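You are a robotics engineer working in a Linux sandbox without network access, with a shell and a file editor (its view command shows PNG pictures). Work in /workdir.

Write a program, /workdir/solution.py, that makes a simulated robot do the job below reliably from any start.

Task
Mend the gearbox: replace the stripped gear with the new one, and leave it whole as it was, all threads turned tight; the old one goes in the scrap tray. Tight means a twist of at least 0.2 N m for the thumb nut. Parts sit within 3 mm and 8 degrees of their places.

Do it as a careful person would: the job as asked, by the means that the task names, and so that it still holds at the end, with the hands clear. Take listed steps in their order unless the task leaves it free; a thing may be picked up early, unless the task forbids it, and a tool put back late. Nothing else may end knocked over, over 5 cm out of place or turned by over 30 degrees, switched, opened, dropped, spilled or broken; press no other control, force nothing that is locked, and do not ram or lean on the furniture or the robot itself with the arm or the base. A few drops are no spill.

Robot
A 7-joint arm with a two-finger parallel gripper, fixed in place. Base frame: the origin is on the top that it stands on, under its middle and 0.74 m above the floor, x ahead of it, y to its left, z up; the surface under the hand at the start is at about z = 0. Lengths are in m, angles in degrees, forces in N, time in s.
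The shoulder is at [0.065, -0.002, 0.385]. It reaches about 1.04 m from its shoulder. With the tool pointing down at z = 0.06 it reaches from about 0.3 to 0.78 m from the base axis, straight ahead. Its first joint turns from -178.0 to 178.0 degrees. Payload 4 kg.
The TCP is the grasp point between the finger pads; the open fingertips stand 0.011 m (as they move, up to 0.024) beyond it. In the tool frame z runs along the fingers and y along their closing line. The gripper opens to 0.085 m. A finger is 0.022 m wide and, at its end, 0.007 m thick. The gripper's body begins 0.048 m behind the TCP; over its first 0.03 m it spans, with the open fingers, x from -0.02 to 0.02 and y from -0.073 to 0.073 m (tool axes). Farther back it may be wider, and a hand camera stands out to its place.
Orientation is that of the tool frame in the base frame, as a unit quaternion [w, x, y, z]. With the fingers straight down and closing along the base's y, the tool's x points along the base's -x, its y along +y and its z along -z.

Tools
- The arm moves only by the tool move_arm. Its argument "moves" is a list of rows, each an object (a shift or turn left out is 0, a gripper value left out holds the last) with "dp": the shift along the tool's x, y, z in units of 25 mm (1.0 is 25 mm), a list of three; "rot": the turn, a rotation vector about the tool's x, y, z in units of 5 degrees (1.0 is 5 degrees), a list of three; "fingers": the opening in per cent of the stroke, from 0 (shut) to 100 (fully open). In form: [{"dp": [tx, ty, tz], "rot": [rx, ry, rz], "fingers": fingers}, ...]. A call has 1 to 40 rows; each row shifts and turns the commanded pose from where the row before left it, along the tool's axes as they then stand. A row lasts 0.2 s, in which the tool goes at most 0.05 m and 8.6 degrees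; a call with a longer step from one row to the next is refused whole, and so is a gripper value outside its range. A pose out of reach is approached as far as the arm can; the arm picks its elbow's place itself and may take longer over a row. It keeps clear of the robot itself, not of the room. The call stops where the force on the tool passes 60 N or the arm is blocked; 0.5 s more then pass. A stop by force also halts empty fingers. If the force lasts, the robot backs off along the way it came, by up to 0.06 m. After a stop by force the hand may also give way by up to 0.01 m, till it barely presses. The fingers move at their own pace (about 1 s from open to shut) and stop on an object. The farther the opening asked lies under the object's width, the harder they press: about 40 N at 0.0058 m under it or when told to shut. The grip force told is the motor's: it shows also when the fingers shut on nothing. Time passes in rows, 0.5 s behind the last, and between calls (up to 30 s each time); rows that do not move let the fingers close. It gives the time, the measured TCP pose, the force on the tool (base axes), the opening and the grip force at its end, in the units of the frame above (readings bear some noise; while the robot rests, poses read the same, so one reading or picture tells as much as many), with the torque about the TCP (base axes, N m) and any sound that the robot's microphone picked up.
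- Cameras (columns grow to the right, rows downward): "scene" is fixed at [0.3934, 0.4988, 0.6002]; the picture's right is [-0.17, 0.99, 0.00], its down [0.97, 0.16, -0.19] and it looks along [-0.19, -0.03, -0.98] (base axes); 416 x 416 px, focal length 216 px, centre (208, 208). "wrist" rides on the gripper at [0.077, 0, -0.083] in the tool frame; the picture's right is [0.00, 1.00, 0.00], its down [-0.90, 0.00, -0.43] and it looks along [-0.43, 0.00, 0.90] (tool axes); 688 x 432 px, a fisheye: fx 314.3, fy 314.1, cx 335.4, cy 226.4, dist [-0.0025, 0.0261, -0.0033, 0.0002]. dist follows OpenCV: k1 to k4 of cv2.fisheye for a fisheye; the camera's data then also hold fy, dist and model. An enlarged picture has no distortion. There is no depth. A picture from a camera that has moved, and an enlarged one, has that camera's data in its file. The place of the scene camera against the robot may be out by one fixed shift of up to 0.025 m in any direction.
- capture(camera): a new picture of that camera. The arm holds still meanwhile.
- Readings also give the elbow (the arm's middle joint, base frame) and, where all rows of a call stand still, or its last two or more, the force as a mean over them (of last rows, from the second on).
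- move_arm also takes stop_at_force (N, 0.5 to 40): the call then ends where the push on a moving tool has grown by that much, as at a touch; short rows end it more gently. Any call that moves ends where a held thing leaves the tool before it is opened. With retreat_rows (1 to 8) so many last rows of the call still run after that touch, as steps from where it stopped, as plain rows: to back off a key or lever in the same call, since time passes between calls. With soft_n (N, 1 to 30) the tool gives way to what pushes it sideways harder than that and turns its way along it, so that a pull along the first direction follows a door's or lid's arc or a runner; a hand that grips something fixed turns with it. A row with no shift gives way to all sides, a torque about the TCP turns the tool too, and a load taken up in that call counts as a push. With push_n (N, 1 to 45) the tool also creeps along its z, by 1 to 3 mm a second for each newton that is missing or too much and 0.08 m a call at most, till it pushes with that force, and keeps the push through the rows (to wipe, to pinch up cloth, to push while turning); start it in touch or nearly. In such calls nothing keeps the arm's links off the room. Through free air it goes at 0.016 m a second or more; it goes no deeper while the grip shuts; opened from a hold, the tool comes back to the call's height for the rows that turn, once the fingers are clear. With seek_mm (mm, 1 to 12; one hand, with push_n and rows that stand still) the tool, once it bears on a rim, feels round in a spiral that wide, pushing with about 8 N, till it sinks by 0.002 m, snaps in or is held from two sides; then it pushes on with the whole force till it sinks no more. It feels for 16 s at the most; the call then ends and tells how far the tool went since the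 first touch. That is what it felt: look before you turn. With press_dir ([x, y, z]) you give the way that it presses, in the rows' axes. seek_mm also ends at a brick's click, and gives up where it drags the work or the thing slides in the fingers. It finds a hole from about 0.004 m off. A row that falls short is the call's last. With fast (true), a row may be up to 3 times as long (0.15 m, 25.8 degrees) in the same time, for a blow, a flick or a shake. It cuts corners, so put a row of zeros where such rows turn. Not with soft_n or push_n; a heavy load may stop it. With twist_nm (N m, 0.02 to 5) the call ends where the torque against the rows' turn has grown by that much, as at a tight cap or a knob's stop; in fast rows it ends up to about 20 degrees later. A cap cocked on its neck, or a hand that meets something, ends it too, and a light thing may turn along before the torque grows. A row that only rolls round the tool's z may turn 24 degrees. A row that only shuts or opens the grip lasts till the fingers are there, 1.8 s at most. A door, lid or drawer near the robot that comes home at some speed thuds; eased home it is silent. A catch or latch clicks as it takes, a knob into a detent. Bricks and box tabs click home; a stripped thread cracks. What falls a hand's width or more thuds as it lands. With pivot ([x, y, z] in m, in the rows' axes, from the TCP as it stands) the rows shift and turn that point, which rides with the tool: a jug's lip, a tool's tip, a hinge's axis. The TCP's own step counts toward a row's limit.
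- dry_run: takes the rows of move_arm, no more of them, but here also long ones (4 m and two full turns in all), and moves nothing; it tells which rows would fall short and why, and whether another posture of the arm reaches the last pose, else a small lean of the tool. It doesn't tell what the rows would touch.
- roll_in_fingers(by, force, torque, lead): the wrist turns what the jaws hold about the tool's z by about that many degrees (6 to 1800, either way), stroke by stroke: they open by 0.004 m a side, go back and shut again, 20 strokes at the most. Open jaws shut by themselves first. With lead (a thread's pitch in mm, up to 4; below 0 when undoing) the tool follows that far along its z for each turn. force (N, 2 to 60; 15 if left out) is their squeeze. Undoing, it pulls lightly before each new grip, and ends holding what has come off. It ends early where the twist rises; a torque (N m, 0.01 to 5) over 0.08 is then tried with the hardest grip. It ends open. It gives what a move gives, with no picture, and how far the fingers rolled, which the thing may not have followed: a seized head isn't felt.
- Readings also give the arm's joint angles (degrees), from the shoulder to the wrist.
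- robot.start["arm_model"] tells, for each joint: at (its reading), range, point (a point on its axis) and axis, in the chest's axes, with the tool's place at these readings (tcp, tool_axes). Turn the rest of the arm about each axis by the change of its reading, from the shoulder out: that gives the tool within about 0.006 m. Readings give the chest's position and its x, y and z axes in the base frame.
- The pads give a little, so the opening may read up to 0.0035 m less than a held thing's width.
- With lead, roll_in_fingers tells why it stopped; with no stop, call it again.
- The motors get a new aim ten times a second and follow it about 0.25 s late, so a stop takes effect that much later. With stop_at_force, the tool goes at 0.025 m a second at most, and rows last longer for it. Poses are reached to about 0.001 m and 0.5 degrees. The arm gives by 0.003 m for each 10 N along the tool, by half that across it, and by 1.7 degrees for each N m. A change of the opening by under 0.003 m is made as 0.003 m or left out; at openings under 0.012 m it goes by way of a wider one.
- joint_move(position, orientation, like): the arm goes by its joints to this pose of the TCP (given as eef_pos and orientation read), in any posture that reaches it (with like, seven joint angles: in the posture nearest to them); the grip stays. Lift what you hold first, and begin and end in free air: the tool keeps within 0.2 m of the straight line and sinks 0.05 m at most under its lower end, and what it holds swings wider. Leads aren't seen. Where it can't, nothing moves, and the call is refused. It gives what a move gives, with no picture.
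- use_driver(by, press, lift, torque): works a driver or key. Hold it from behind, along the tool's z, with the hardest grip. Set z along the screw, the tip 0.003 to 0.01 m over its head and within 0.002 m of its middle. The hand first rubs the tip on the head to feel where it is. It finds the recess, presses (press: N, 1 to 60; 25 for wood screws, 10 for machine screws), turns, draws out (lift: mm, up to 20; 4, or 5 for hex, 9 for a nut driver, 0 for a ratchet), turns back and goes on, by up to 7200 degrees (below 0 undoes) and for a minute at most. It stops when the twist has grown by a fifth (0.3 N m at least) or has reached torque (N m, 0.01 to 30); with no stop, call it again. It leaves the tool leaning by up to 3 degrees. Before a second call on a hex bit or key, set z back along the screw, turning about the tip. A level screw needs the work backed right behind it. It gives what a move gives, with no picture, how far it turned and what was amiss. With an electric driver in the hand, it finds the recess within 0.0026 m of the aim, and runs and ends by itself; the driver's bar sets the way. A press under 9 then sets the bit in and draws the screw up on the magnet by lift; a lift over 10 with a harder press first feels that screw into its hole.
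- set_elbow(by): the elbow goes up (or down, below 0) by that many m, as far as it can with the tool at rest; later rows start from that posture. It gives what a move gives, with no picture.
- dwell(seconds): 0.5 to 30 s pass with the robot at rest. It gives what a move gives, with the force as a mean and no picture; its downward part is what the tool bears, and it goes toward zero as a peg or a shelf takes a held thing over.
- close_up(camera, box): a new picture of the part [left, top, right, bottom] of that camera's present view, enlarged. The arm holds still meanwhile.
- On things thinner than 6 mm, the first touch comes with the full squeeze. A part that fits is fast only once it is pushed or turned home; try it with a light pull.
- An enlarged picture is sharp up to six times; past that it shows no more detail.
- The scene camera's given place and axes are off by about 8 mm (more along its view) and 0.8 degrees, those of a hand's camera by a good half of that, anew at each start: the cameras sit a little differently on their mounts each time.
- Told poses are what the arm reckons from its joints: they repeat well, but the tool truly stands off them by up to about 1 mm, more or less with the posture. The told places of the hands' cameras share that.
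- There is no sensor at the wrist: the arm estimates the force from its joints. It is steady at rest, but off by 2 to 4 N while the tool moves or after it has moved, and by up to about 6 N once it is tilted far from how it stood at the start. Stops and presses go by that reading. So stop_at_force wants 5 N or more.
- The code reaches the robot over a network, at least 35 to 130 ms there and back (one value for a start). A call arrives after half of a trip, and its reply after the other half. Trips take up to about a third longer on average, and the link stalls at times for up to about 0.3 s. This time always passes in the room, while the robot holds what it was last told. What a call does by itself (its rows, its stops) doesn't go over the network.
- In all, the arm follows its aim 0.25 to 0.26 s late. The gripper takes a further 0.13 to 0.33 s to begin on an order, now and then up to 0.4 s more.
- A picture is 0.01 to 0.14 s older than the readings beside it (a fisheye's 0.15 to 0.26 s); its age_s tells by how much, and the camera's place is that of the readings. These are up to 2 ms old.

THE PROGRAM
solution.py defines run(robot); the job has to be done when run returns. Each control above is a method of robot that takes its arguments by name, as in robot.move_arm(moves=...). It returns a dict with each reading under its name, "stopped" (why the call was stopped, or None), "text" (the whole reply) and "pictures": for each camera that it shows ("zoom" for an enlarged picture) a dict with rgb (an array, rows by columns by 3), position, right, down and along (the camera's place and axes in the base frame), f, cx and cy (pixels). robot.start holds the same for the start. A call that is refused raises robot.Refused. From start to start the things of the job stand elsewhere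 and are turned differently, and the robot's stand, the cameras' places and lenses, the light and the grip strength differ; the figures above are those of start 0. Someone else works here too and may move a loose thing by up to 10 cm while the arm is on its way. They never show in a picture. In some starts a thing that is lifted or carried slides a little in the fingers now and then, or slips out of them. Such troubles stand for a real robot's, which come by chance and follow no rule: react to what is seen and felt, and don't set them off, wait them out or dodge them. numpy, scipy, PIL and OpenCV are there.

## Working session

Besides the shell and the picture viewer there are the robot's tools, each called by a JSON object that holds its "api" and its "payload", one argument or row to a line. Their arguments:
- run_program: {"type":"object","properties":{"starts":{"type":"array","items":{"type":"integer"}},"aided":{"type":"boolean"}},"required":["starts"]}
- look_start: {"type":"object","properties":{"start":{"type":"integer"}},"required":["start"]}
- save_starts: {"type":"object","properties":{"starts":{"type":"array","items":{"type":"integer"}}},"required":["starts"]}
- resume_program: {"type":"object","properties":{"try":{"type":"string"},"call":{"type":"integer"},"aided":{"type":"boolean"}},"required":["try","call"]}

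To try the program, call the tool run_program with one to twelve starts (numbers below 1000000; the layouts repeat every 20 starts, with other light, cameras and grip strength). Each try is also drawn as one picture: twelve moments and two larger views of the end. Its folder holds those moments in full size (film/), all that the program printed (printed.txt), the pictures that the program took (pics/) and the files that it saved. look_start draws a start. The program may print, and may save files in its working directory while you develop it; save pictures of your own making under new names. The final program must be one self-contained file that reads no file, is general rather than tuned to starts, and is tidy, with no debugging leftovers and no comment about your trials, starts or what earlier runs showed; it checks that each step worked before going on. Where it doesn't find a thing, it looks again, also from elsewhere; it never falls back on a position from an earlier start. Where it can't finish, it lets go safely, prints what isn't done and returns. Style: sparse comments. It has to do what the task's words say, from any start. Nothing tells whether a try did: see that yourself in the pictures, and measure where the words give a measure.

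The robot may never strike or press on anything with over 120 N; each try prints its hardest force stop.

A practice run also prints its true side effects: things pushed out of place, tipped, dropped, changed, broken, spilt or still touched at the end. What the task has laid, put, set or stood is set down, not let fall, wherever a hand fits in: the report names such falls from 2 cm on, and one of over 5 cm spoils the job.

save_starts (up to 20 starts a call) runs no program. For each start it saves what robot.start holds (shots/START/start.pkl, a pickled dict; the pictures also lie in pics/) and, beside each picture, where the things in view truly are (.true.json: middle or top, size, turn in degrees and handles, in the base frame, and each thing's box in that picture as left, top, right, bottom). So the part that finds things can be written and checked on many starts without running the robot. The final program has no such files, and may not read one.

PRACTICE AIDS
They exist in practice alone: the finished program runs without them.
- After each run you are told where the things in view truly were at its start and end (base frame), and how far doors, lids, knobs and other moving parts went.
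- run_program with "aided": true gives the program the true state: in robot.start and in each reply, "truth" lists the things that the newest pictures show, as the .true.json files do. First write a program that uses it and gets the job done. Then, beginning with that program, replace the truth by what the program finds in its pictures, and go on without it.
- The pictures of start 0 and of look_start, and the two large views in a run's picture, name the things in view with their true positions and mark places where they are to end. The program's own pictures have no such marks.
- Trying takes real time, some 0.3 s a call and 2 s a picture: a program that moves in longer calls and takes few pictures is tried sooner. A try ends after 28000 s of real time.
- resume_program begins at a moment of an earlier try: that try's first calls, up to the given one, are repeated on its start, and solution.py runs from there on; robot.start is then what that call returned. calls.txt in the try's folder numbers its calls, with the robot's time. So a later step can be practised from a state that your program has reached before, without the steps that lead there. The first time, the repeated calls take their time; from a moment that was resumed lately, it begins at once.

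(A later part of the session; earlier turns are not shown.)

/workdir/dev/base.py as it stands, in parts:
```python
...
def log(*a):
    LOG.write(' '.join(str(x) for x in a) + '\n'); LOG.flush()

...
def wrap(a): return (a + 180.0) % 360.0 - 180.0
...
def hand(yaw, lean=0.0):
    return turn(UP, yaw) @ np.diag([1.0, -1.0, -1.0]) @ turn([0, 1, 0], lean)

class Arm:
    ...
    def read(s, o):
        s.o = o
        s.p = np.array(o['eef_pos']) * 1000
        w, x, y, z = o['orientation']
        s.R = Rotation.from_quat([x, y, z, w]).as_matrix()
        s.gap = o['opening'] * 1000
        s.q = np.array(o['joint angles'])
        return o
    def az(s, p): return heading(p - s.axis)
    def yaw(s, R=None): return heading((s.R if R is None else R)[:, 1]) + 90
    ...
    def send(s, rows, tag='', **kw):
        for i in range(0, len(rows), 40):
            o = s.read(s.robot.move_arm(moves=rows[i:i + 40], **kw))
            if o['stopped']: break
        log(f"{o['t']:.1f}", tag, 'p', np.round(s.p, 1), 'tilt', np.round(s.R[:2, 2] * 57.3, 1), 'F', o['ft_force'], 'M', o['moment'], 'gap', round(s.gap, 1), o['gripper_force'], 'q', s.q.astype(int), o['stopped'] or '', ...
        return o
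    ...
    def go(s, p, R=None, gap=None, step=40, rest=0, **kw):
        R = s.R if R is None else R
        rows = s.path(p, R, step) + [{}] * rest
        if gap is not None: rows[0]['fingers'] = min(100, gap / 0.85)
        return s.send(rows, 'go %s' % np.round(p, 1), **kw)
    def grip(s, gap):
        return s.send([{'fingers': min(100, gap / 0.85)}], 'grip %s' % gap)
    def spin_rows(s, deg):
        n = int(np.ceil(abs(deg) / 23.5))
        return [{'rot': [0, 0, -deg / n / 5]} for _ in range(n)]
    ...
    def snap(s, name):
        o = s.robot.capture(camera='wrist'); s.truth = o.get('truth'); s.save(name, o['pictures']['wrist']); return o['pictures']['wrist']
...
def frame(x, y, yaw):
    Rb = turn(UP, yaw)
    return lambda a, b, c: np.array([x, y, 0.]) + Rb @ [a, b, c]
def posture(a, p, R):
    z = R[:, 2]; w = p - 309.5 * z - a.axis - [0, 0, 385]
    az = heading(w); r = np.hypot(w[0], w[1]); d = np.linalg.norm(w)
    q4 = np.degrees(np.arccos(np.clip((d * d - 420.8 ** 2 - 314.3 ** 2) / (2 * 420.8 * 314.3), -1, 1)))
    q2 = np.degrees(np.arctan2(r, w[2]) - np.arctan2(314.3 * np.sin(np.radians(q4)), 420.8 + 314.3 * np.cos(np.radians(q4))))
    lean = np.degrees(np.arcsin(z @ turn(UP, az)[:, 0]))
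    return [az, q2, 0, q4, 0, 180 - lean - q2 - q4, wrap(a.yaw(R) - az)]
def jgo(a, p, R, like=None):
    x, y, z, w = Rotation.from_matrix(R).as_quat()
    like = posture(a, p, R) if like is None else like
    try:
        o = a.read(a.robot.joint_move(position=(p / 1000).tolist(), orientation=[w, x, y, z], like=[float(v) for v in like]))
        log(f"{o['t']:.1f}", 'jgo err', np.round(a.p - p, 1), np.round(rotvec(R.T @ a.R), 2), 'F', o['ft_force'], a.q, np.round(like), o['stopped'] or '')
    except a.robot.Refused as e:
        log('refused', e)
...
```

```bash
cd /workdir; cat > dev/l.sh <<'EOF'
#!/bin/bash
sed -e 's/the commanded pose is now the measured one//; s/the force on the tool changed by as much as was asked/TOUCH/; s/ M \[[^]]*\]//; s/ q \[[^]]*\]//; s/  */ /g; s/\[ /[/g' "$@"
EOF
chmod +x dev/l.sh; dev/l.sh runs/006_start3/log.txt | cut -c1-170 | awk 'NR<=44 || /TOUCH|twist|refused/ || NR>100'
```

```text
328.6 jgo err [-0.2 0. 0.1] [0.12 0.22 0.13] F [-2.5, -0.4, -0.3] [-73. 64.7 -0.4 46.6 0.3 48.5 -0.1] [-73. 65. 0. 46. 0. 49. 0.] 
330.3 go [286.4 -727. 93.7] p [286.4 -726.2 93.5] tilt [5.9 -18.5] F [-3.1, -0.4, 0.3] gap 45.2 0.0 
331.7 fine [-0.5 -0.7 0.1] [-0.5 0.1 -0.05]
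332.7 fine [0.2 -0.3 0. ] [0.06 0.11 0.05]
333.7 fine [0.5 0.2 -0.2] [0.08 -0.15 -0.28]
335.5 grip 6 p [290.8 -739.9 55.9] tilt [5.9 -18.6] F [-2.0, 0.7, 0.9] gap 16.0 40.0 
336.9 go [290.8 -739.9 85.9] p [290.3 -739.5 86.4] tilt [5.9 -18.6] F [-2.4, -0.5, -1.0] gap 16.0 40.1 
340.6 go [-44. -694.9 86.1] p [-43.9 -694.2 85.5] tilt [-0.1 -19.7] F [-1.2, -0.3, -1.3] gap 16.0 40.7 
343.9 go [-44. -694.9 52.1] p [-43.8 -695.8 55.9] tilt [-0.1 -19.7] F [-0.9, -0.4, 1.0] gap 16.0 39.9 stopped in row 12: TOUCH; the commanded pose now lies on the row's l
345.3 grip 45 p [-43.8 -694.8 55.8] tilt [0.3 -19.5] F [-1.3, -0.3, -0.2] gap 44.8 0.0 
346.3 go [-44. -700. 110.] p [-43.7 -699.9 109.8] tilt [0. -19.5] F [-2.1, -0.5, -0.2] gap 44.8 0.1 
349.3 jgo err [-0.2 -0.1 -0.3] [-0.08 -0.24 0. ] F [-0.9, -1.5, 0.8] [-98.1 74.1 1.9 30.8 -1.8 75.3 9.1] [-98. 74. 0. 31. 0. 75. 8.] 
350.9 fine [-0.3 0. 0.1] [0.08 0.08 0. ]
351.9 fine [0.8 0.2 0.3] [0.08 0.24 -0.08]
352.9 fine [-0.3 0. -0.3] [0.08 0.24 0. ]
354.5 grip 6 p [-44.3 -700.1 57.6] tilt [0. 0.3] F [-0.4, -0.2, 1.0] gap 16.0 44.6 
356.7 go [-44. -700. 165.] p [-44. -699.8 165. ] tilt [-0.2 0. ] F [0.3, -0.6, -0.5] gap 16.0 45.2 
360.7 jgo err [0.1 0.3 0.3] [-0.08 0.08 -0.16] F [-0.1, -1.2, -0.2] [-80.9 38.4 1.6 101.5 -1.4 40. -6.7] [-82. 39. 0. 101. 0. 40. -8.] 
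361.7 fine [0.1 -0.1 -0.6] [-0.16 -0. 0. ]
362.7 fine [0.2 -0.5 0.2] [-0.08 0.08 0. ]
363.7 fine [-0.3 0.7 0.3] [0.41 -0.08 0. ]
368.8 go [126. -460. 89.] p [126.1 -460. 91.5] tilt [0. -0.2] F [-0.4, -2.4, 5.2] gap 16.0 45.6 
370.9 grip 34 p [126.1 -459.9 91.3] tilt [0. -0.] F [-0.7, -0.9, 0.5] gap 33.6 0.1 
371.9 go [126. -460. 135.] p [126.1 -459.5 132.9] tilt [0. -0.2] F [0.0, -0.4, 0.3] gap 33.6 0.1 
374.6 jgo err [-0.5 0.1 -0.4] [0. 0. 0.] F [-0.2, -0.9, 0.9] [-93.4 58.7 -0.6 61.9 0.6 59.5 2.7] [-93. 59. 0. 62. 0. 59. 3.] 
375.8 go [28. -629. 92.] p [28.4 -628.6 91.9] tilt [0. -0.] F [-1.0, -0.9, 0.2] gap 41.6 0.0 
377.2 fine [-0.5 -0.4 0.7] [0. 0. 0.]
378.2 fine [0.9 0.2 -0.6] [0. 0. 0.]
379.2 fine [-0.4 -0.3 0.6] [-0. 0.16 0. ]
380.6 grip 6 p [27.6 -629.3 52.6] tilt [0. -0.2] F [-0.3, -0.9, -0.3] gap 16.0 45.4 
382.8 go [28. -629. 165.] p [28.2 -629.7 166.1] tilt [-0.2 0.2] F [-1.0, -0.7, -0.4] gap 16.0 45.3 
385.0 jgo err [0. -0.2 -0.1] [-0.16 -0.16 0. ] F [0.2, -0.9, -0.4] [-81.8 42.9 1.2 92.9 -0.9 44.4 -6.6] [-82. 43. 0. 93. 0. 44. -8.] 
386.0 fine [-0.5 1. 0.5] [-0. 0.16 0. ]
387.1 fine [0. -1. -0.9] [-0. 0.16 0. ]
388.1 fine [1. -0.1 0.2] [0.24 -0.41 0. ]
392.9 go [126. -500. 92.] p [126.1 -499.7 95.6] tilt [0.1 -0.2] F [2.0, 0.7, 1.0] gap 16.0 45.3 stopped in row 19: TOUCH; the commanded pose now lies on the row's line, a
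394.3 grip 34 p [124.8 -500. 95.6] tilt [0.1 -0.2] F [-0.5, -0.5, -0.1] gap 33.6 0.1 
395.3 go [126. -500. 135.] p [125.9 -499.6 135.1] tilt [0. 0.2] F [-0.1, -0.7, 0.3] gap 33.6 0.0 
397.0 jgo err [-0.7 -0.2 0.2] [0.08 -0.24 0. ] F [-0.6, -1.2, 1.0] [-92.8 50.6 1.4 80.5 -1.5 49.1 4.7] [-93. 51. 0. 81. 0. 49. 3.] 
398.2 go [27. -560. 73.] p [27.1 -560. 72.3] tilt [0. 0.] F [0.2, -0.4, 0.7] gap 41.6 0.0 
399.5 fine [0.6 0.5 -0.2] [0. 0. 0.]
400.5 fine [-0.2 -0.7 -0.1] [0. 0. 0.]
401.6 fine [-0.4 -0.1 1.3] [-0. 0.16 0. ]
403.0 grip 6 p [26.6 -560. 34.2] tilt [0. -0.2] F [0.1, -1.1, 0.1] gap 22.0 50.1 
413.9 go [126. -540. 82.] p [126.2 -539.6 86.1] tilt [0.1 -0.2] F [0.6, -0.4, 0.8] gap 22.0 49.7 stopped in row 16: TOUCH; the commanded pose now lies on the row's line, 
414.9 twist p [126.2 -539.8 86.1] tilt [0.2 -0.2] F [-0.6, -0.3, 0.9] gap 22.0 50.1 
416.3 go [126. -540. 82.] p [126.2 -539.7 86.1] tilt [0.2 -0.2] F [-0.5, 0.0, 1.2] gap 22.0 50.0 stopped in row 3: TOUCH; the commanded pose now lies on the row's line, a
417.3 twist p [126.1 -539.8 86.1] tilt [0.3 -0.2] F [0.6, -0.8, 1.9] gap 22.0 49.6 
418.7 go [126. -540. 82.] p [126.1 -539.8 86.1] tilt [0.1 -0.2] F [0.1, -0.9, 1.8] gap 22.0 49.7 stopped in row 3: TOUCH; the commanded pose now lies on the row's line, a
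419.7 twist p [126.2 -539.8 86.1] tilt [0.2 -0.2] F [0.2, -0.3, -0.1] gap 22.0 49.6 
421.1 go [126. -540. 82.] p [126.2 -539.8 86.1] tilt [0.2 -0.2] F [0.1, -0.2, 0.2] gap 22.0 49.9 stopped in row 3: TOUCH; the commanded pose now lies on the row's line, a
441.5 go [126. -540. 96.] p [126.2 -539. 115.3] tilt [0.2 0.1] F [0.2, -0.9, 0.5] gap 18.0 49.9 stopped in row 6: TOUCH; the commanded pose now lies on the row's line, as
442.5 twist p [126. -539.8 115.9] tilt [0.3 0.2] F [-0.4, -0.5, 0.6] gap 18.0 49.5 
443.8 go [126. -540. 96.] p [126. -539.7 115.9] tilt [0.3 0.2] F [-0.5, -0.8, 0.7] gap 18.0 49.9 stopped in row 3: TOUCH; the commanded pose now lies on the row's line, a
444.9 twist p [126.1 -539.9 116. ] tilt [0.3 0.2] F [0.4, -0.4, 0.2] gap 18.0 49.7 
446.1 go [126. -540. 96.] p [126. -539.5 115.6] tilt [0.3 0.2] F [0.0, -0.1, 0.3] gap 18.0 49.9 stopped in row 3: TOUCH; the commanded pose now lies on the row's line, as
447.1 twist p [125.9 -539.3 115.7] tilt [0. 0.2] F [0.2, -0.7, -0.4] gap 18.0 49.5 
448.4 go [126. -540. 96.] p [126.4 -539.1 115.3] tilt [0.1 0.2] F [0.3, -0.8, 0.4] gap 18.0 49.7 stopped in row 3: TOUCH; the commanded pose now lies on the row's line, a
469.8 go [126. -500. 108.] p [126.1 -499.9 112.2] tilt [0.1 -0.1] F [0.9, -1.2, 1.0] gap 28.0 49.7 stopped in row 12: TOUCH; the commanded pose now lies on the row's line
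492.3 fine [0.1 0. 0.7] [0. 0. 0.09]
493.3 fine [0.1 0. -0.7] [0.02 0.16 0.09]
494.3 fine [0.1 0. -0.2] [0. 0. 0.09]
496.8 go [126. -414. 118.] p [126.2 -415.7 122.7] tilt [-0. -0.2] F [0.6, -2.7, 1.9] gap 26.8 49.2 stopped in row 8: TOUCH; the commanded pose now lies on the row's line,
```

```bash
cd /workdir
cat > dev/e6.py <<'EOF'
def curve(a, sign, n, lim):
    m0 = a.o['moment'][2]; y0 = a.yaw(); out = []
    for i in range(n):
        a.read(a.robot.move_arm(moves=[{'rot': [0, 0, sign * 0.4]}, {}]))
        out.append((round(wrap(a.yaw() - y0), 1), a.o['moment'][2]))
        if abs(a.o['moment'][2] - m0) > lim: break
    log('curve', m0, ' '.join('%s:%s' % c for c in out))
def run(robot):
    a = Arm(robot)
    b = [t for t in robot.start['truth'] if t['name'] == 'bearing bridge'][0]
    Y = b['yaw']; L = frame(b['centre'][0] * 1000, b['centre'][1] * 1000, Y)
    P = L(-86, 0, 116); az = a.az(P)
    a.go(L(-86, 0, 300), hand(az))
    if Y == -90:
        jgo(a, P + [0, 0, 30], hand(az - 168))
        a.go(P, hand(az - 168), gap=34, rest=1)
        for k in range(7):
            a.grip(20); P = P + [0, 0, 336 / 360]
            jgo(a, P, hand(az + 168))
            if k == 6: break
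            a.grip(34)
            jgo(a, P, hand(az - 168))
        a.send([{'dp': [0, 0, -1.5 / 25]}] * 2 + [{}] * 2, 'pull')
        a.go(a.p + [0, 0, 15], step=3)
        a.go(P - [0, 0, 4], step=2, stop_at_force=6)
        for k in range(8):
            o = a.send(a.spin_rows(-300), 'in', twist_nm=0.15, push_n=4)
            if o['stopped']: break
            a.grip(34); jgo(a, np.array([P[0], P[1], a.p[2]]), hand(az + 165)); a.grip(24)
        curve(a, 1, 15, 0.5)
        curve(a, -1, 20, 2)
        a.grip(34)
        return
    jgo(a, P + [0, 0, 30], hand(az - 60))
    if Y == 180:
        for d in (0, 0, 2, -2, 2, -2, 0.5, 0.5, 0.5, 0.5, -0.5, -0.5, -0.5, -0.5, 0.2, 0.2, 0.2, 0.2, -0.8):
            a.read(robot.move_arm(moves=[{'dp': [0, d / 25, 0]}, {}])); log(d, np.round(hand(az - 60).T @ (a.p - P - [0, 0, 30]), 1), end := '')
        a.go(P, hand(az - 60), gap=34, rest=1)
        a.grip(20)
        curve(a, -1, 25, 2)
        curve(a, 1, 45, 0.6)
        curve(a, -1, 25, 2)
        a.grip(34)
    else:
        a.go(P, hand(az - 60), gap=34, rest=1)
        a.grip(20)
        a.send(a.spin_rows(120), 'out')
        o = a.read(robot.roll_in_fingers(by=720, force=15, torque=0.35, lead=1.0)); log(o['text'].replace('\n', '; '))
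        a.grip(20)
        curve(a, 1, 15, 0.6)
        curve(a, -1, 20, 2)
        a.grip(34)
EOF
cat dev/base.py dev/e6.py > solution.py
```

```text
(no output)
```

{"api": "run_program", "payload": {
  "starts": [3,1,2],
  "aided": true
}}

```text
start 3: the program ran to its end; ended at 323 s after 62 calls; force stops 0; side effects: fg bridge is still touched; picture: runs/007_start3/film.png
truly, at the start (base frame, m): new gear middle [0.292, -0.745, 0.025], turned -80.0 degrees; black gear middle [0.126, -0.5, 0.064], turned -90.0 degrees; blue gear middle [0.126, -0.54, 0.061], turned -87.0 degrees; encoder disc middle [0.126, -0.54, 0.077], turned -90.0 degrees; bearing bridge middle [0.126, -0.5, 0.093], turned -90.0 degrees; thumb nut middle [0.126, -0.414, 0.097], turned -90.0 degrees; thumb nut middle [0.126, -0.586, 0.097], turned -90.0 degrees; stripped gear middle [0.126, -0.46, 0.059], turned -90.0 degrees; scrap top [0.176, -0.23, 0.004], turned -90.0 degrees; leaflet middle [0.403, -0.416, 0.133], turned -82.0 degrees; scrap tray middle [0.176, -0.23, 0.014], turned -90.0 degrees
truly, at the end (base frame, m): new gear middle [0.292, -0.745, 0.025], turned -80.0 degrees; black gear middle [0.126, -0.5, 0.064], turned -90.0 degrees; blue gear middle [0.126, -0.54, 0.061], turned -87.0 degrees; encoder disc middle [0.126, -0.54, 0.077], turned -90.0 degrees; bearing bridge middle [0.126, -0.501, 0.093], turned -90.0 degrees; thumb nut middle [0.126, -0.414, 0.101], turned 45.0 degrees; thumb nut middle [0.126, -0.586, 0.097], turned -89.0 degrees; stripped gear middle [0.126, -0.46, 0.059], turned -90.0 degrees; scrap top [0.176, -0.23, 0.004], turned -90.0 degrees; scrap tray middle [0.176, -0.23, 0.014], turned -90.0 degrees; leaflet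 middle [0.403, -0.416, 0.133], turned -82.0 degrees

start 1: the program ran to its end; ended at 124 s after 119 calls; force stops 0; side effects: none; picture: runs/007_start1/film.png
truly, at the start (base frame, m): new gear middle [0.352, -0.15, 0.025], turned 95.0 degrees; black gear middle [0.45, -0.076, 0.064], turned -180.0 degrees; blue gear middle [0.41, -0.076, 0.061], turned -177.0 degrees; encoder disc middle [0.41, -0.076, 0.077], turned 180.0 degrees; bearing bridge middle [0.45, -0.076, 0.093], turned 180.0 degrees; thumb nut middle [0.536, -0.076, 0.097], turned 180.0 degrees; thumb nut middle [0.364, -0.076, 0.097], turned 180.0 degrees; stripped gear middle [0.49, -0.076, 0.059], turned 180.0 degrees; scrap top [0.72, -0.126, 0.004], turned 180.0 degrees
truly, at the end (base frame, m): new gear middle [0.352, -0.15, 0.025], turned 95.0 degrees; black gear middle [0.45, -0.076, 0.064], turned -180.0 degrees; blue gear middle [0.41, -0.076, 0.061], turned -177.0 degrees; encoder disc middle [0.41, -0.076, 0.077], turned 180.0 degrees; bearing bridge middle [0.45, -0.076, 0.093], turned -180.0 degrees; thumb nut middle [0.536, -0.076, 0.098], turned -173.0 degrees; thumb nut middle [0.364, -0.076, 0.097], turned -180.0 degrees; stripped gear middle [0.49, -0.076, 0.059], turned 180.0 degrees; scrap top [0.72, -0.126, 0.004], turned 180.0 degrees; scrap tray middle [0.72, -0.126, 0.014], turned 180.0 degrees; leaflet middle [0.553, -0.307, 0.133], turned -180.0 degrees

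start 2: the program ran to its end; ended at 69 s after 43 calls; force stops 0; side effects: none; picture: runs/007_start2/film.png
truly, at the start (base frame, m): new gear middle [0.404, 0.149, 0.025], turned 106.0 degrees; black gear middle [0.372, 0.264, 0.064], turned -135.0 degrees; blue gear middle [0.344, 0.236, 0.061], turned -132.0 degrees; encoder disc middle [0.344, 0.236, 0.077], turned -135.0 degrees; bearing bridge middle [0.372, 0.264, 0.093], turned -135.0 degrees; thumb nut middle [0.433, 0.325, 0.097], turned -135.0 degrees; thumb nut middle [0.311, 0.204, 0.097], turned -135.0 degrees; stripped gear middle [0.4, 0.293, 0.059], turned -135.0 degrees; scrap top [0.598, 0.42, 0.004], turned -135.0 degrees
truly, at the end (base frame, m): new gear middle [0.404, 0.149, 0.025], turned 106.0 degrees; black gear middle [0.372, 0.264, 0.064], turned -135.0 degrees; bearing bridge middle [0.372, 0.264, 0.093], turned -135.0 degrees; thumb nut middle [0.433, 0.325, 0.097], turned -142.0 degrees; thumb nut middle [0.311, 0.204, 0.097], turned -135.0 degrees; stripped gear middle [0.4, 0.293, 0.059], turned -135.0 degrees; scrap top [0.598, 0.42, 0.004], turned -135.0 degrees; scrap tray middle [0.598, 0.42, 0.014], turned -135.0 degrees; leaflet middle [0.537, 0.046, 0.133], turned -136.0 degrees
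```

```bash
cd /workdir; sed -e 's/ tilt \[[^]]*\]//; s/  */ /g; s/the commanded pose is now the measured one//' runs/007_start3/log.txt | cut -c1-230 | awk 'NR<=8 || NR>26' | grep -v grip| head -24; echo; dev/l.sh runs/007_start1/log.txt | cut -c1-700 | tr '\n' ' '; echo; echo; dev/l.sh runs/007_start2/log.txt | tail -6| cut -c1-600
```

```text
3.2 go [ 126. -414. 300.] p [ 125.4 -413.8 299.9] F [-0.5, -0.5, 1.0] M [0.03, -0.07, 0.02] gap 85.2 0.0 q [-88 21 -10 100 4 58 -4] 
12.0 jgo err [-0.2 -0.4 0.2] [ 0.09 -0.06 -0.04] F [-0.6, -1.2, 0.5] [ -78. 36.7 4.5 111.3 -4.9 32.1 -163.2] [ -81. 37. 0. 111. 0. 32. -168.] 
13.5 go [ 126. -414. 116.] p [ 126.4 -413. 115.4] F [-0.8, -1.1, 0.5] M [0.1, -0.08, 0.08] gap 34.4 0.0 q [ -76 40 7 112 -9 27 -159] 
32.5 jgo err [ 0.3 0.6 -0.4] [ 0. 0. -0.03] F [2.5, 1.7, 1.9] [-82.5 40.6 -2. 111.9 2.9 27.6 165.5] [-81. 41. 0. 112. 0. 28. 168.] 
51.0 jgo err [ 0.3 0.2 -0.3] [ 0.03 -0.16 -0.29] F [0.1, -1.2, -0.1] [ -78.3 40.4 4. 112.2 -5.7 27.5 -162.2] [ -81. 41. 0. 112. 0. 28. -168.] 
240.2 jgo err [-0.3 0.4 -0.4] [ 0. 0. -0.04] F [-0.2, -0.5, 0.7] [ -78.1 39.8 4.3 111.9 -5.8 28.4 -162.3] [ -81. 40. 0. 112. 0. 28. -168.] 
259.4 jgo err [ 0.2 0.5 -0.4] [-0. -0.16 0.14] F [-0.1, -0.4, 0.4] [-82.9 39.9 -2.6 111.8 3.5 28.2 164.8] [-81. 40. 0. 112. 0. 28. 168.] 
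260.8 pull p [ 125.9 -413.5 125.3] F [-0.3, -1.0, -0.6] M [0.14, -0.07, 0.1] gap 26.8 47.7 q [-84 39 -4 111 5 28 162] 
262.6 go [ 125.9 -413.5 140.3] p [ 125.8 -413.6 140.6] F [0.7, -0.8, 0.2] M [0.1, 0.1, 0.03] gap 26.8 48.1 q [-88 38 -10 111 12 31 156] 
265.9 go [ 126. -414. 118.5] p [ 126.3 -413.7 122. ] F [0.7, -0.6, 0.8] M [0.13, 0.0, 0.09] gap 26.8 47.6 q [-87 40 -9 111 13 28 155] stopped in row 12: the force on the tool changed by as much as was asked; the commanded pose now
275.5 in p [ 125.7 -414.2 121. ] F [0.0, -0.6, 3.5] M [-0.05, -0.19, 0.14] gap 26.8 47.9 q [-43 54 59 113 -62 52 -75] 
289.7 jgo err [-5. 24.1 -9.9] [ 1.48 3.49 -0.75] F [-5.7, 26.8, -7.1] [-82.4 41.3 -2.1 112.7 3.8 29.8 162.2] [-81. 40. 0. 112. 0. 28. 165.] 
296.2 in p [ 132.5 -438. 104.3] F [1.0, -2.4, 1.6] M [0.46, -0.19, 0.39] gap 23.6 0.1 q [-57 47 36 109 -47 37 38] stopped in row 8: the torque grew by the amount asked;  ['stopped in row 8: the torque grew by the amount asked; the
curve 0.39 -1.9:0.47 -3.7:0.62 -5.6:0.71 -7.1:0.92
curve 0.92 1.3:0.67 3.1:0.5 4.7:0.29 6.4:0.27 8.3:0.16 10.1:0.1 12.2:-0.05 14.1:0.05 16.2:-0.05 18.2:0.02 20.2:-0.02 22.1:-0.12 24.2:-0.1 26.0:-0.14 27.9:-0.21 30.5:-0.04 31.6:-0.29 33.8:-0.43 35.3:-0.52 36.9:-0.74

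5.5 go [536. -76. 300.] p [536.1 -76. 300.1] tilt [0.1 0.2] F [-1.7, 0.2, -1.6] gap 85.1 0.1  9.6 jgo err [0.1 0. -0.4] [-0.06 -0.09 -0.1 ] F [0.0, 0.2, 0.5] [-8.7 42.1 0.8 98.3 -0.9 39.8 -59. ] [-9. 42. 0. 98. 0. 40. -60.]  0 [-0. -0.2 0.1]  0 [-0. -0.2 0.2]  2 [0.2 1.9 -0.2]  -2 [0.2 0.2 0. ]  2 [-0.1 1.6 0.2]  -2 [0.1 0.4 0.1]  0.5 [0.2 0.4 0.1]  0.5 [0.2 0.4 0.1]  0.5 [-0.1 1.7 0.1]  0.5 [-0.1 1.7 0.2]  -0.5 [-0.1 1.7 0.2]  -0.5 [-0.1 1.7 0.2]  -0.5 [0.2 0.2 0.1]  -0.5 [0.2 0.2 0. ]  0.2 [0.2 0.2 0. ]  0.2 [0.2 0.2 0. ]  0.2 [0.2 0.2 0. ]  0.2 [0.2 0.2 0. ]  -0.8 [0.2 0.2 0. ]  29.0 go [536. -76. 116.] p [536. -75.9 115.5] tilt [0. -0.] F [-0.1, -0.7, -0.6] gap 34.4 0.3  30.9 grip 20 p [536.1 -75.9 115.8] tilt [0.1 0.1] F [-0.2, -0.8, -0.2] gap 26.6 42.2  curve -0.02 1.7:-0.11 3.9:-0.12 6.0:-0.18 8.0:-0.13 9.6:-0.16 11.8:-0.15 13.9:-0.13 15.7:-0.15 18.0:-0.14 19.8:-0.27 21.8:-0.23 24.0:-0.28 25.5:-0.29 27.6:-0.29 29.8:-0.25 31.6:-0.27 33.9:-0.25 35.8:-0.15 37.6:-0.18 40.0:-0.2 41.8:-0.16 43.8:-0.15 45.9:-0.14 48.0:-0.08 49.7:-0.16 curve -0.16 -1.6:-0.16 -3.7:-0.1 -5.7:-0.21 -7.6:-0.22 -9.7:-0.2 -11.5:-0.15 -13.9:-0.23 -15.7:-0.28 -17.7:-0.2 -20.1:-0.2 -21.8:-0.21 -24.0:-0.18 -25.7:-0.23 -27.7:-0.27 -29.8:-0.29 -32.1:-0.19 -33.6:-0.25 -35.9:-0.14 -37.6:-0.14 -39.6:-0.11 -42.0:-0.14 -44.0:-0.1 -45.8:-0.14 -47.7:-0.14 -49.6:-0.11 -51.9:-0.2 -53.7:-0.18 -55.7:-0.06 -57.6:-0.05 -59.5:-0.04 -61.6:-0.02 -63.5:0.03 -65.6:0.15 -67.4:0.06 -69.5:0.16 -71.5:0.18 -73.3:0.27 -75.1:0.2 -77.3:0.17 -79.3:0.13 -81.5:0.05 -83.3:0.07 -85.3:-0.03 -87.2:-0.03 -89.2:0.14 curve 0.14 1.1:-0.36 3.0:-0.32 4.9:-0.37 6.8:-0.38 8.9:-0.31 11.2:-0.27 13.3:-0.24 15.1:-0.36 16.9:-0.44 19.0:-0.43 20.8:-0.43 23.0:-0.41 25.0:-0.38 27.2:-0.41 29.3:-0.35 31.2:-0.36 33.2:-0.36 35.2:-0.25 37.4:-0.33 39.6:-0.2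 41.2:-0.22 43.3:-0.33 45.4:-0.23 47.5:-0.31 49.2:-0.36 123.8 grip 34 p [536. -75.8 115.6] tilt [0. -0.] F [1.1, 0.3, -1.5] gap 34.4 0.0  

14.4 out p [433.1 324.5 115.9] tilt [0.2 -0.1] F [-1.1, -0.1, -0.3] gap 26.9 48.4 
t: 30.8; eef_pos: [0.4329, 0.3248, 0.1155]; orientation: [0.0, 0.996, 0.085, 0.0]; ft_force: [1.4, 0.3, -1.2]; mean force: [1.39, 0.33, -1.08]; moment: [0.05, 0.12, -0.34]; opening: 0.0393; gripper_force: 0.0; joint angles: [27.5, 48.9, -21.8, 95.8, 25.6, 40.3, -52.6]; elbow: [0.3429, 0.14, 0.6631]; chest position: [0.0, -0.0, 0.3849]; chest axes: [[1.0, 0.0, 0.0], [0.0, 1.0, 0.0], [0.0, 0.0, 1.0]]; fingers rolled: 147.0; strokes: 3; stopped: the twist at the wrist rose to the torque asked for
33.0 grip 20 p [432.9 324.8 115.6] tilt [0. 0.] F [1.5, 0.5, -1.2] gap 26.9 48.1 
curve -0.2 -1.5:0.05 -3.5:0.29 -5.4:0.1 -7.6:-0.23 -9.4:0.02 -11.8:0.11 -13.7:0.22 -15.7:0.13 -17.4:0.05 -19.5:0.29 -21.5:0.24 -23.8:0.27 -25.6:0.21 -27.5:0.35 -29.7:0.12
curve 0.12 1.1:-0.35 3.2:-0.31 5.3:-0.42 7.3:-0.26 9.5:-0.17 11.3:-0.03 13.3:-0.26 15.2:-0.3 17.3:-0.49 19.2:-0.54 21.2:-0.39 23.1:-0.43 25.2:-0.21 27.1:-0.21 29.3:-0.27 31.3:-0.12 33.5:-0.07 35.7:-0.06 37.5:-0.24 39.7:-0.04
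68.8 grip 34 p [433.1 325.2 115.5] tilt [0. 0.] F [1.6, -0.3, -1.5] gap 34.0 0.0 
```

```bash
cd /workdir
cat > dev/e7.py <<'EOF'
def nut(a, P):
    T = [t for t in a.o['truth'] if t['name'] == 'thumb nut']
    t = min(T, key=lambda t: np.linalg.norm(np.array(t['centre']) * 1000 - P))
    return t['yaw']
def curve(a, P, sign, n, d=3):
    y0 = a.yaw(); out = []; n0 = nut(a, P)
    for i in range(n):
        a.read(a.robot.move_arm(moves=[{'rot': [0, 0, sign * d / 5]}]))
        out.append((round(wrap(a.yaw() - y0)), round(wrap(nut(a, P) - n0)), a.o['moment'][2]))
        if abs(a.o['moment'][2]) > 1.2 or 'sound' in a.o['text']: log(a.o['text']); break
    log('curve', n0, ' '.join('%s/%s:%s' % c for c in out))
def run(robot):
    a = Arm(robot)
    b = [t for t in robot.start['truth'] if t['name'] == 'bearing bridge'][0]
    Y = b['yaw']; L = frame(b['centre'][0] * 1000, b['centre'][1] * 1000, Y)
    P = L(-86, 0, 116); az = a.az(P)
    a.go(L(-86, 0, 300), hand(az))
    a.go(P + [0, 0, 30], hand(az), gap=34, rest=1)
    a.go(P, hand(az), rest=1)
    a.snap('x')
    if Y == 180:
        a.grip(0)
        curve(a, P, -1, 15)
        curve(a, P, 1, 45)
        curve(a, P, -1, 35)
    else:
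        for tq in (0.25, 0.35, 0.5, 0.7):
            a.grip(0); a.send(a.spin_rows(60), 'out'); log(nut(a, P), a.o['moment'])
            o = a.read(robot.roll_in_fingers(by=360, force=15, torque=tq, lead=1.0)); log(tq, 'nut', nut(a, P), o['text'].split('chest axes')[1][50:].replace('\n', '; '))
    a.grip(34)
EOF
cat dev/base.py dev/e7.py > solution.py
```

```text
(no output)
```

{"api": "run_program", "payload": {
  "starts": [1,2],
  "aided": true
}}

```text
start 1: the program ran to its end; ended at 82 s after 101 calls; force stops 0; side effects: none; picture: runs/008_start1/film.png
truly, at the start (base frame, m): new gear middle [0.352, -0.15, 0.025], turned 95.0 degrees; black gear middle [0.45, -0.076, 0.064], turned -180.0 degrees; blue gear middle [0.41, -0.076, 0.061], turned -177.0 degrees; encoder disc middle [0.41, -0.076, 0.077], turned 180.0 degrees; bearing bridge middle [0.45, -0.076, 0.093], turned 180.0 degrees; thumb nut middle [0.536, -0.076, 0.097], turned 180.0 degrees; thumb nut middle [0.364, -0.076, 0.097], turned 180.0 degrees; stripped gear middle [0.49, -0.076, 0.059], turned 180.0 degrees; scrap top [0.72, -0.126, 0.004], turned 180.0 degrees
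truly, at the end (base frame, m): new gear middle [0.352, -0.15, 0.025], turned 95.0 degrees; black gear middle [0.45, -0.076, 0.064], turned -180.0 degrees; blue gear middle [0.41, -0.076, 0.061], turned -177.0 degrees; encoder disc middle [0.41, -0.076, 0.077], turned 180.0 degrees; bearing bridge middle [0.45, -0.076, 0.093], turned 180.0 degrees; thumb nut middle [0.536, -0.076, 0.098], turned -111.0 degrees; thumb nut middle [0.364, -0.076, 0.097], turned -180.0 degrees; stripped gear middle [0.49, -0.076, 0.059], turned 180.0 degrees; scrap top [0.72, -0.126, 0.004], turned 180.0 degrees; scrap tray middle [0.72, -0.126, 0.014], turned 180.0 degrees; leaflet middle [0.553, -0.307, 0.133], turned -180.0 degrees

start 2: the program ran to its end; ended at 148 s after 17 calls; force stops 0; side effects: none; picture: runs/008_start2/film.png
truly, at the start (base frame, m): new gear middle [0.404, 0.149, 0.025], turned 106.0 degrees; black gear middle [0.372, 0.264, 0.064], turned -135.0 degrees; blue gear middle [0.344, 0.236, 0.061], turned -132.0 degrees; encoder disc middle [0.344, 0.236, 0.077], turned -135.0 degrees; bearing bridge middle [0.372, 0.264, 0.093], turned -135.0 degrees; thumb nut middle [0.433, 0.325, 0.097], turned -135.0 degrees; thumb nut middle [0.311, 0.204, 0.097], turned -135.0 degrees; stripped gear middle [0.4, 0.293, 0.059], turned -135.0 degrees; scrap top [0.598, 0.42, 0.004], turned -135.0 degrees
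truly, at the end (base frame, m): new gear middle [0.404, 0.149, 0.025], turned 106.0 degrees; black gear middle [0.372, 0.264, 0.064], turned -135.0 degrees; blue gear middle [0.344, 0.236, 0.061], turned -132.0 degrees; encoder disc middle [0.344, 0.236, 0.077], turned -135.0 degrees; bearing bridge middle [0.372, 0.264, 0.092], turned -135.0 degrees; thumb nut middle [0.433, 0.325, 0.097], turned -165.0 degrees; thumb nut middle [0.311, 0.204, 0.097], turned -135.0 degrees; stripped gear middle [0.4, 0.293, 0.059], turned -135.0 degrees; scrap top [0.598, 0.42, 0.004], turned -135.0 degrees; scrap tray middle [0.598, 0.42, 0.014], turned -135.0 degrees; leaflet middle [0.537, 0.046, 0.133], turned -136.0 degrees
```

```bash
cd /workdir; dev/l.sh runs/008_start1/log.txt | tail -n +4 | cut -c1-900; dev/l.sh runs/008_start2/log.txt | tail -n +4| grep -v "grip\|out"
```

```text
9.2 grip 0 p [536.9 -76.2 116.7] tilt [-0.1 -0.3] F [-1.3, -1.0, -0.1] gap 26.6 44.3 
curve -180.0 3/3:-0.22 6/6:-0.21 9/9:-0.22 12/12:-0.28 15/15:-0.3 18/18:-0.22 21/21:-0.16 24/24:-0.21 27/27:-0.27 30/30:-0.23 33/33:-0.24 36/36:-0.11 39/39:-0.2 42/42:-0.29 45/45:-0.33
curve -135.0 -3/-3:-0.16 -6/-5:-0.12 -9/-8:-0.14 -12/-11:-0.16 -15/-14:-0.15 -18/-17:-0.18 -21/-21:-0.14 -24/-24:-0.24 -27/-27:-0.13 -30/-30:-0.2 -33/-33:-0.15 -36/-36:-0.2 -39/-39:-0.26 -42/-42:-0.22 -45/-44:-0.21 -48/-47:-0.16 -51/-50:-0.16 -54/-53:-0.24 -57/-56:-0.08 -60/-59:-0.06 -62/-62:0.07 -65/-64:0.04 -68/-65:0.0 -71/-66:0.05 -75/-66:0.02 -77/-66:0.0 -80/-66:0.0 -83/-67:0.15 -86/-69:0.08 -89/-70:0.07 -93/-70:0.1 -95/-71:0.03 -98/-71:0.11 -101/-71:0.15 -104/-71:0.29 -107/-72:0.14 -111/-72:0.01 -114/-72:0.0 -116/-72:-0.04 -119/-72:0.05 -123/-73:0.1 -126/-73:0.1 -128/-73:0.12 -131/-73:0.27 -134/-73:0.21
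curve 152.0 2/0:-0.26 5/0:-0.39 8/1:-0.42 11/4:-0.56 14/6:-0.58 17/9:-0.44 20/12:-0.38 23/16:-0.35 26/19:-0.42 29/22:-0.39 32/25:-0.41 35/27:-0.31 38/31:-0.27 41/34:-0.26 44/37:-0.26 47/40:-0.3 50/43:-0.31 53/46:-0.27 56/49:-0.28 59/52:-0.23 62/55:-0.15 65/58:-0.16 68/61:-0.17 71/64:-0.17 74/67:-0.21 77/70:-0.26 80/73:-0.16 83/76:-0.2 86/79:-0.2 89/82:-0.23 92/85:-0.18 95/88:-0.31 98/91:-0.29 101/94:-0.25 104/97:-0.18
82.1 grip 34 p [535.7 -76. 116.6] tilt [0.2 -0.1] F [-0.9, 0.5, -1.0] gap 34.4 0.1 
-75.0 [0.06, -0.02, 0.0]
0.25 nut -151.0 0]]; fingers rolled: 71.0; strokes: 3; stopped: the twist at the wrist rose to the torque asked for
-92.0 [0.05, -0.23, -0.16]
0.35 nut -161.0 0]]; fingers rolled: 243.0; strokes: 5; stopped: the twist at the wrist rose to the torque asked for
-105.0 [0.27, -0.07, -0.07]
0.5 nut -164.0 0]]; fingers rolled: 273.0; strokes: 5; stopped: the twist at the wrist rose to the torque asked for
-128.0 [0.57, 0.02, -0.14]
0.7 nut -165.0 0]]; fingers rolled: 360.0; strokes: 5
```

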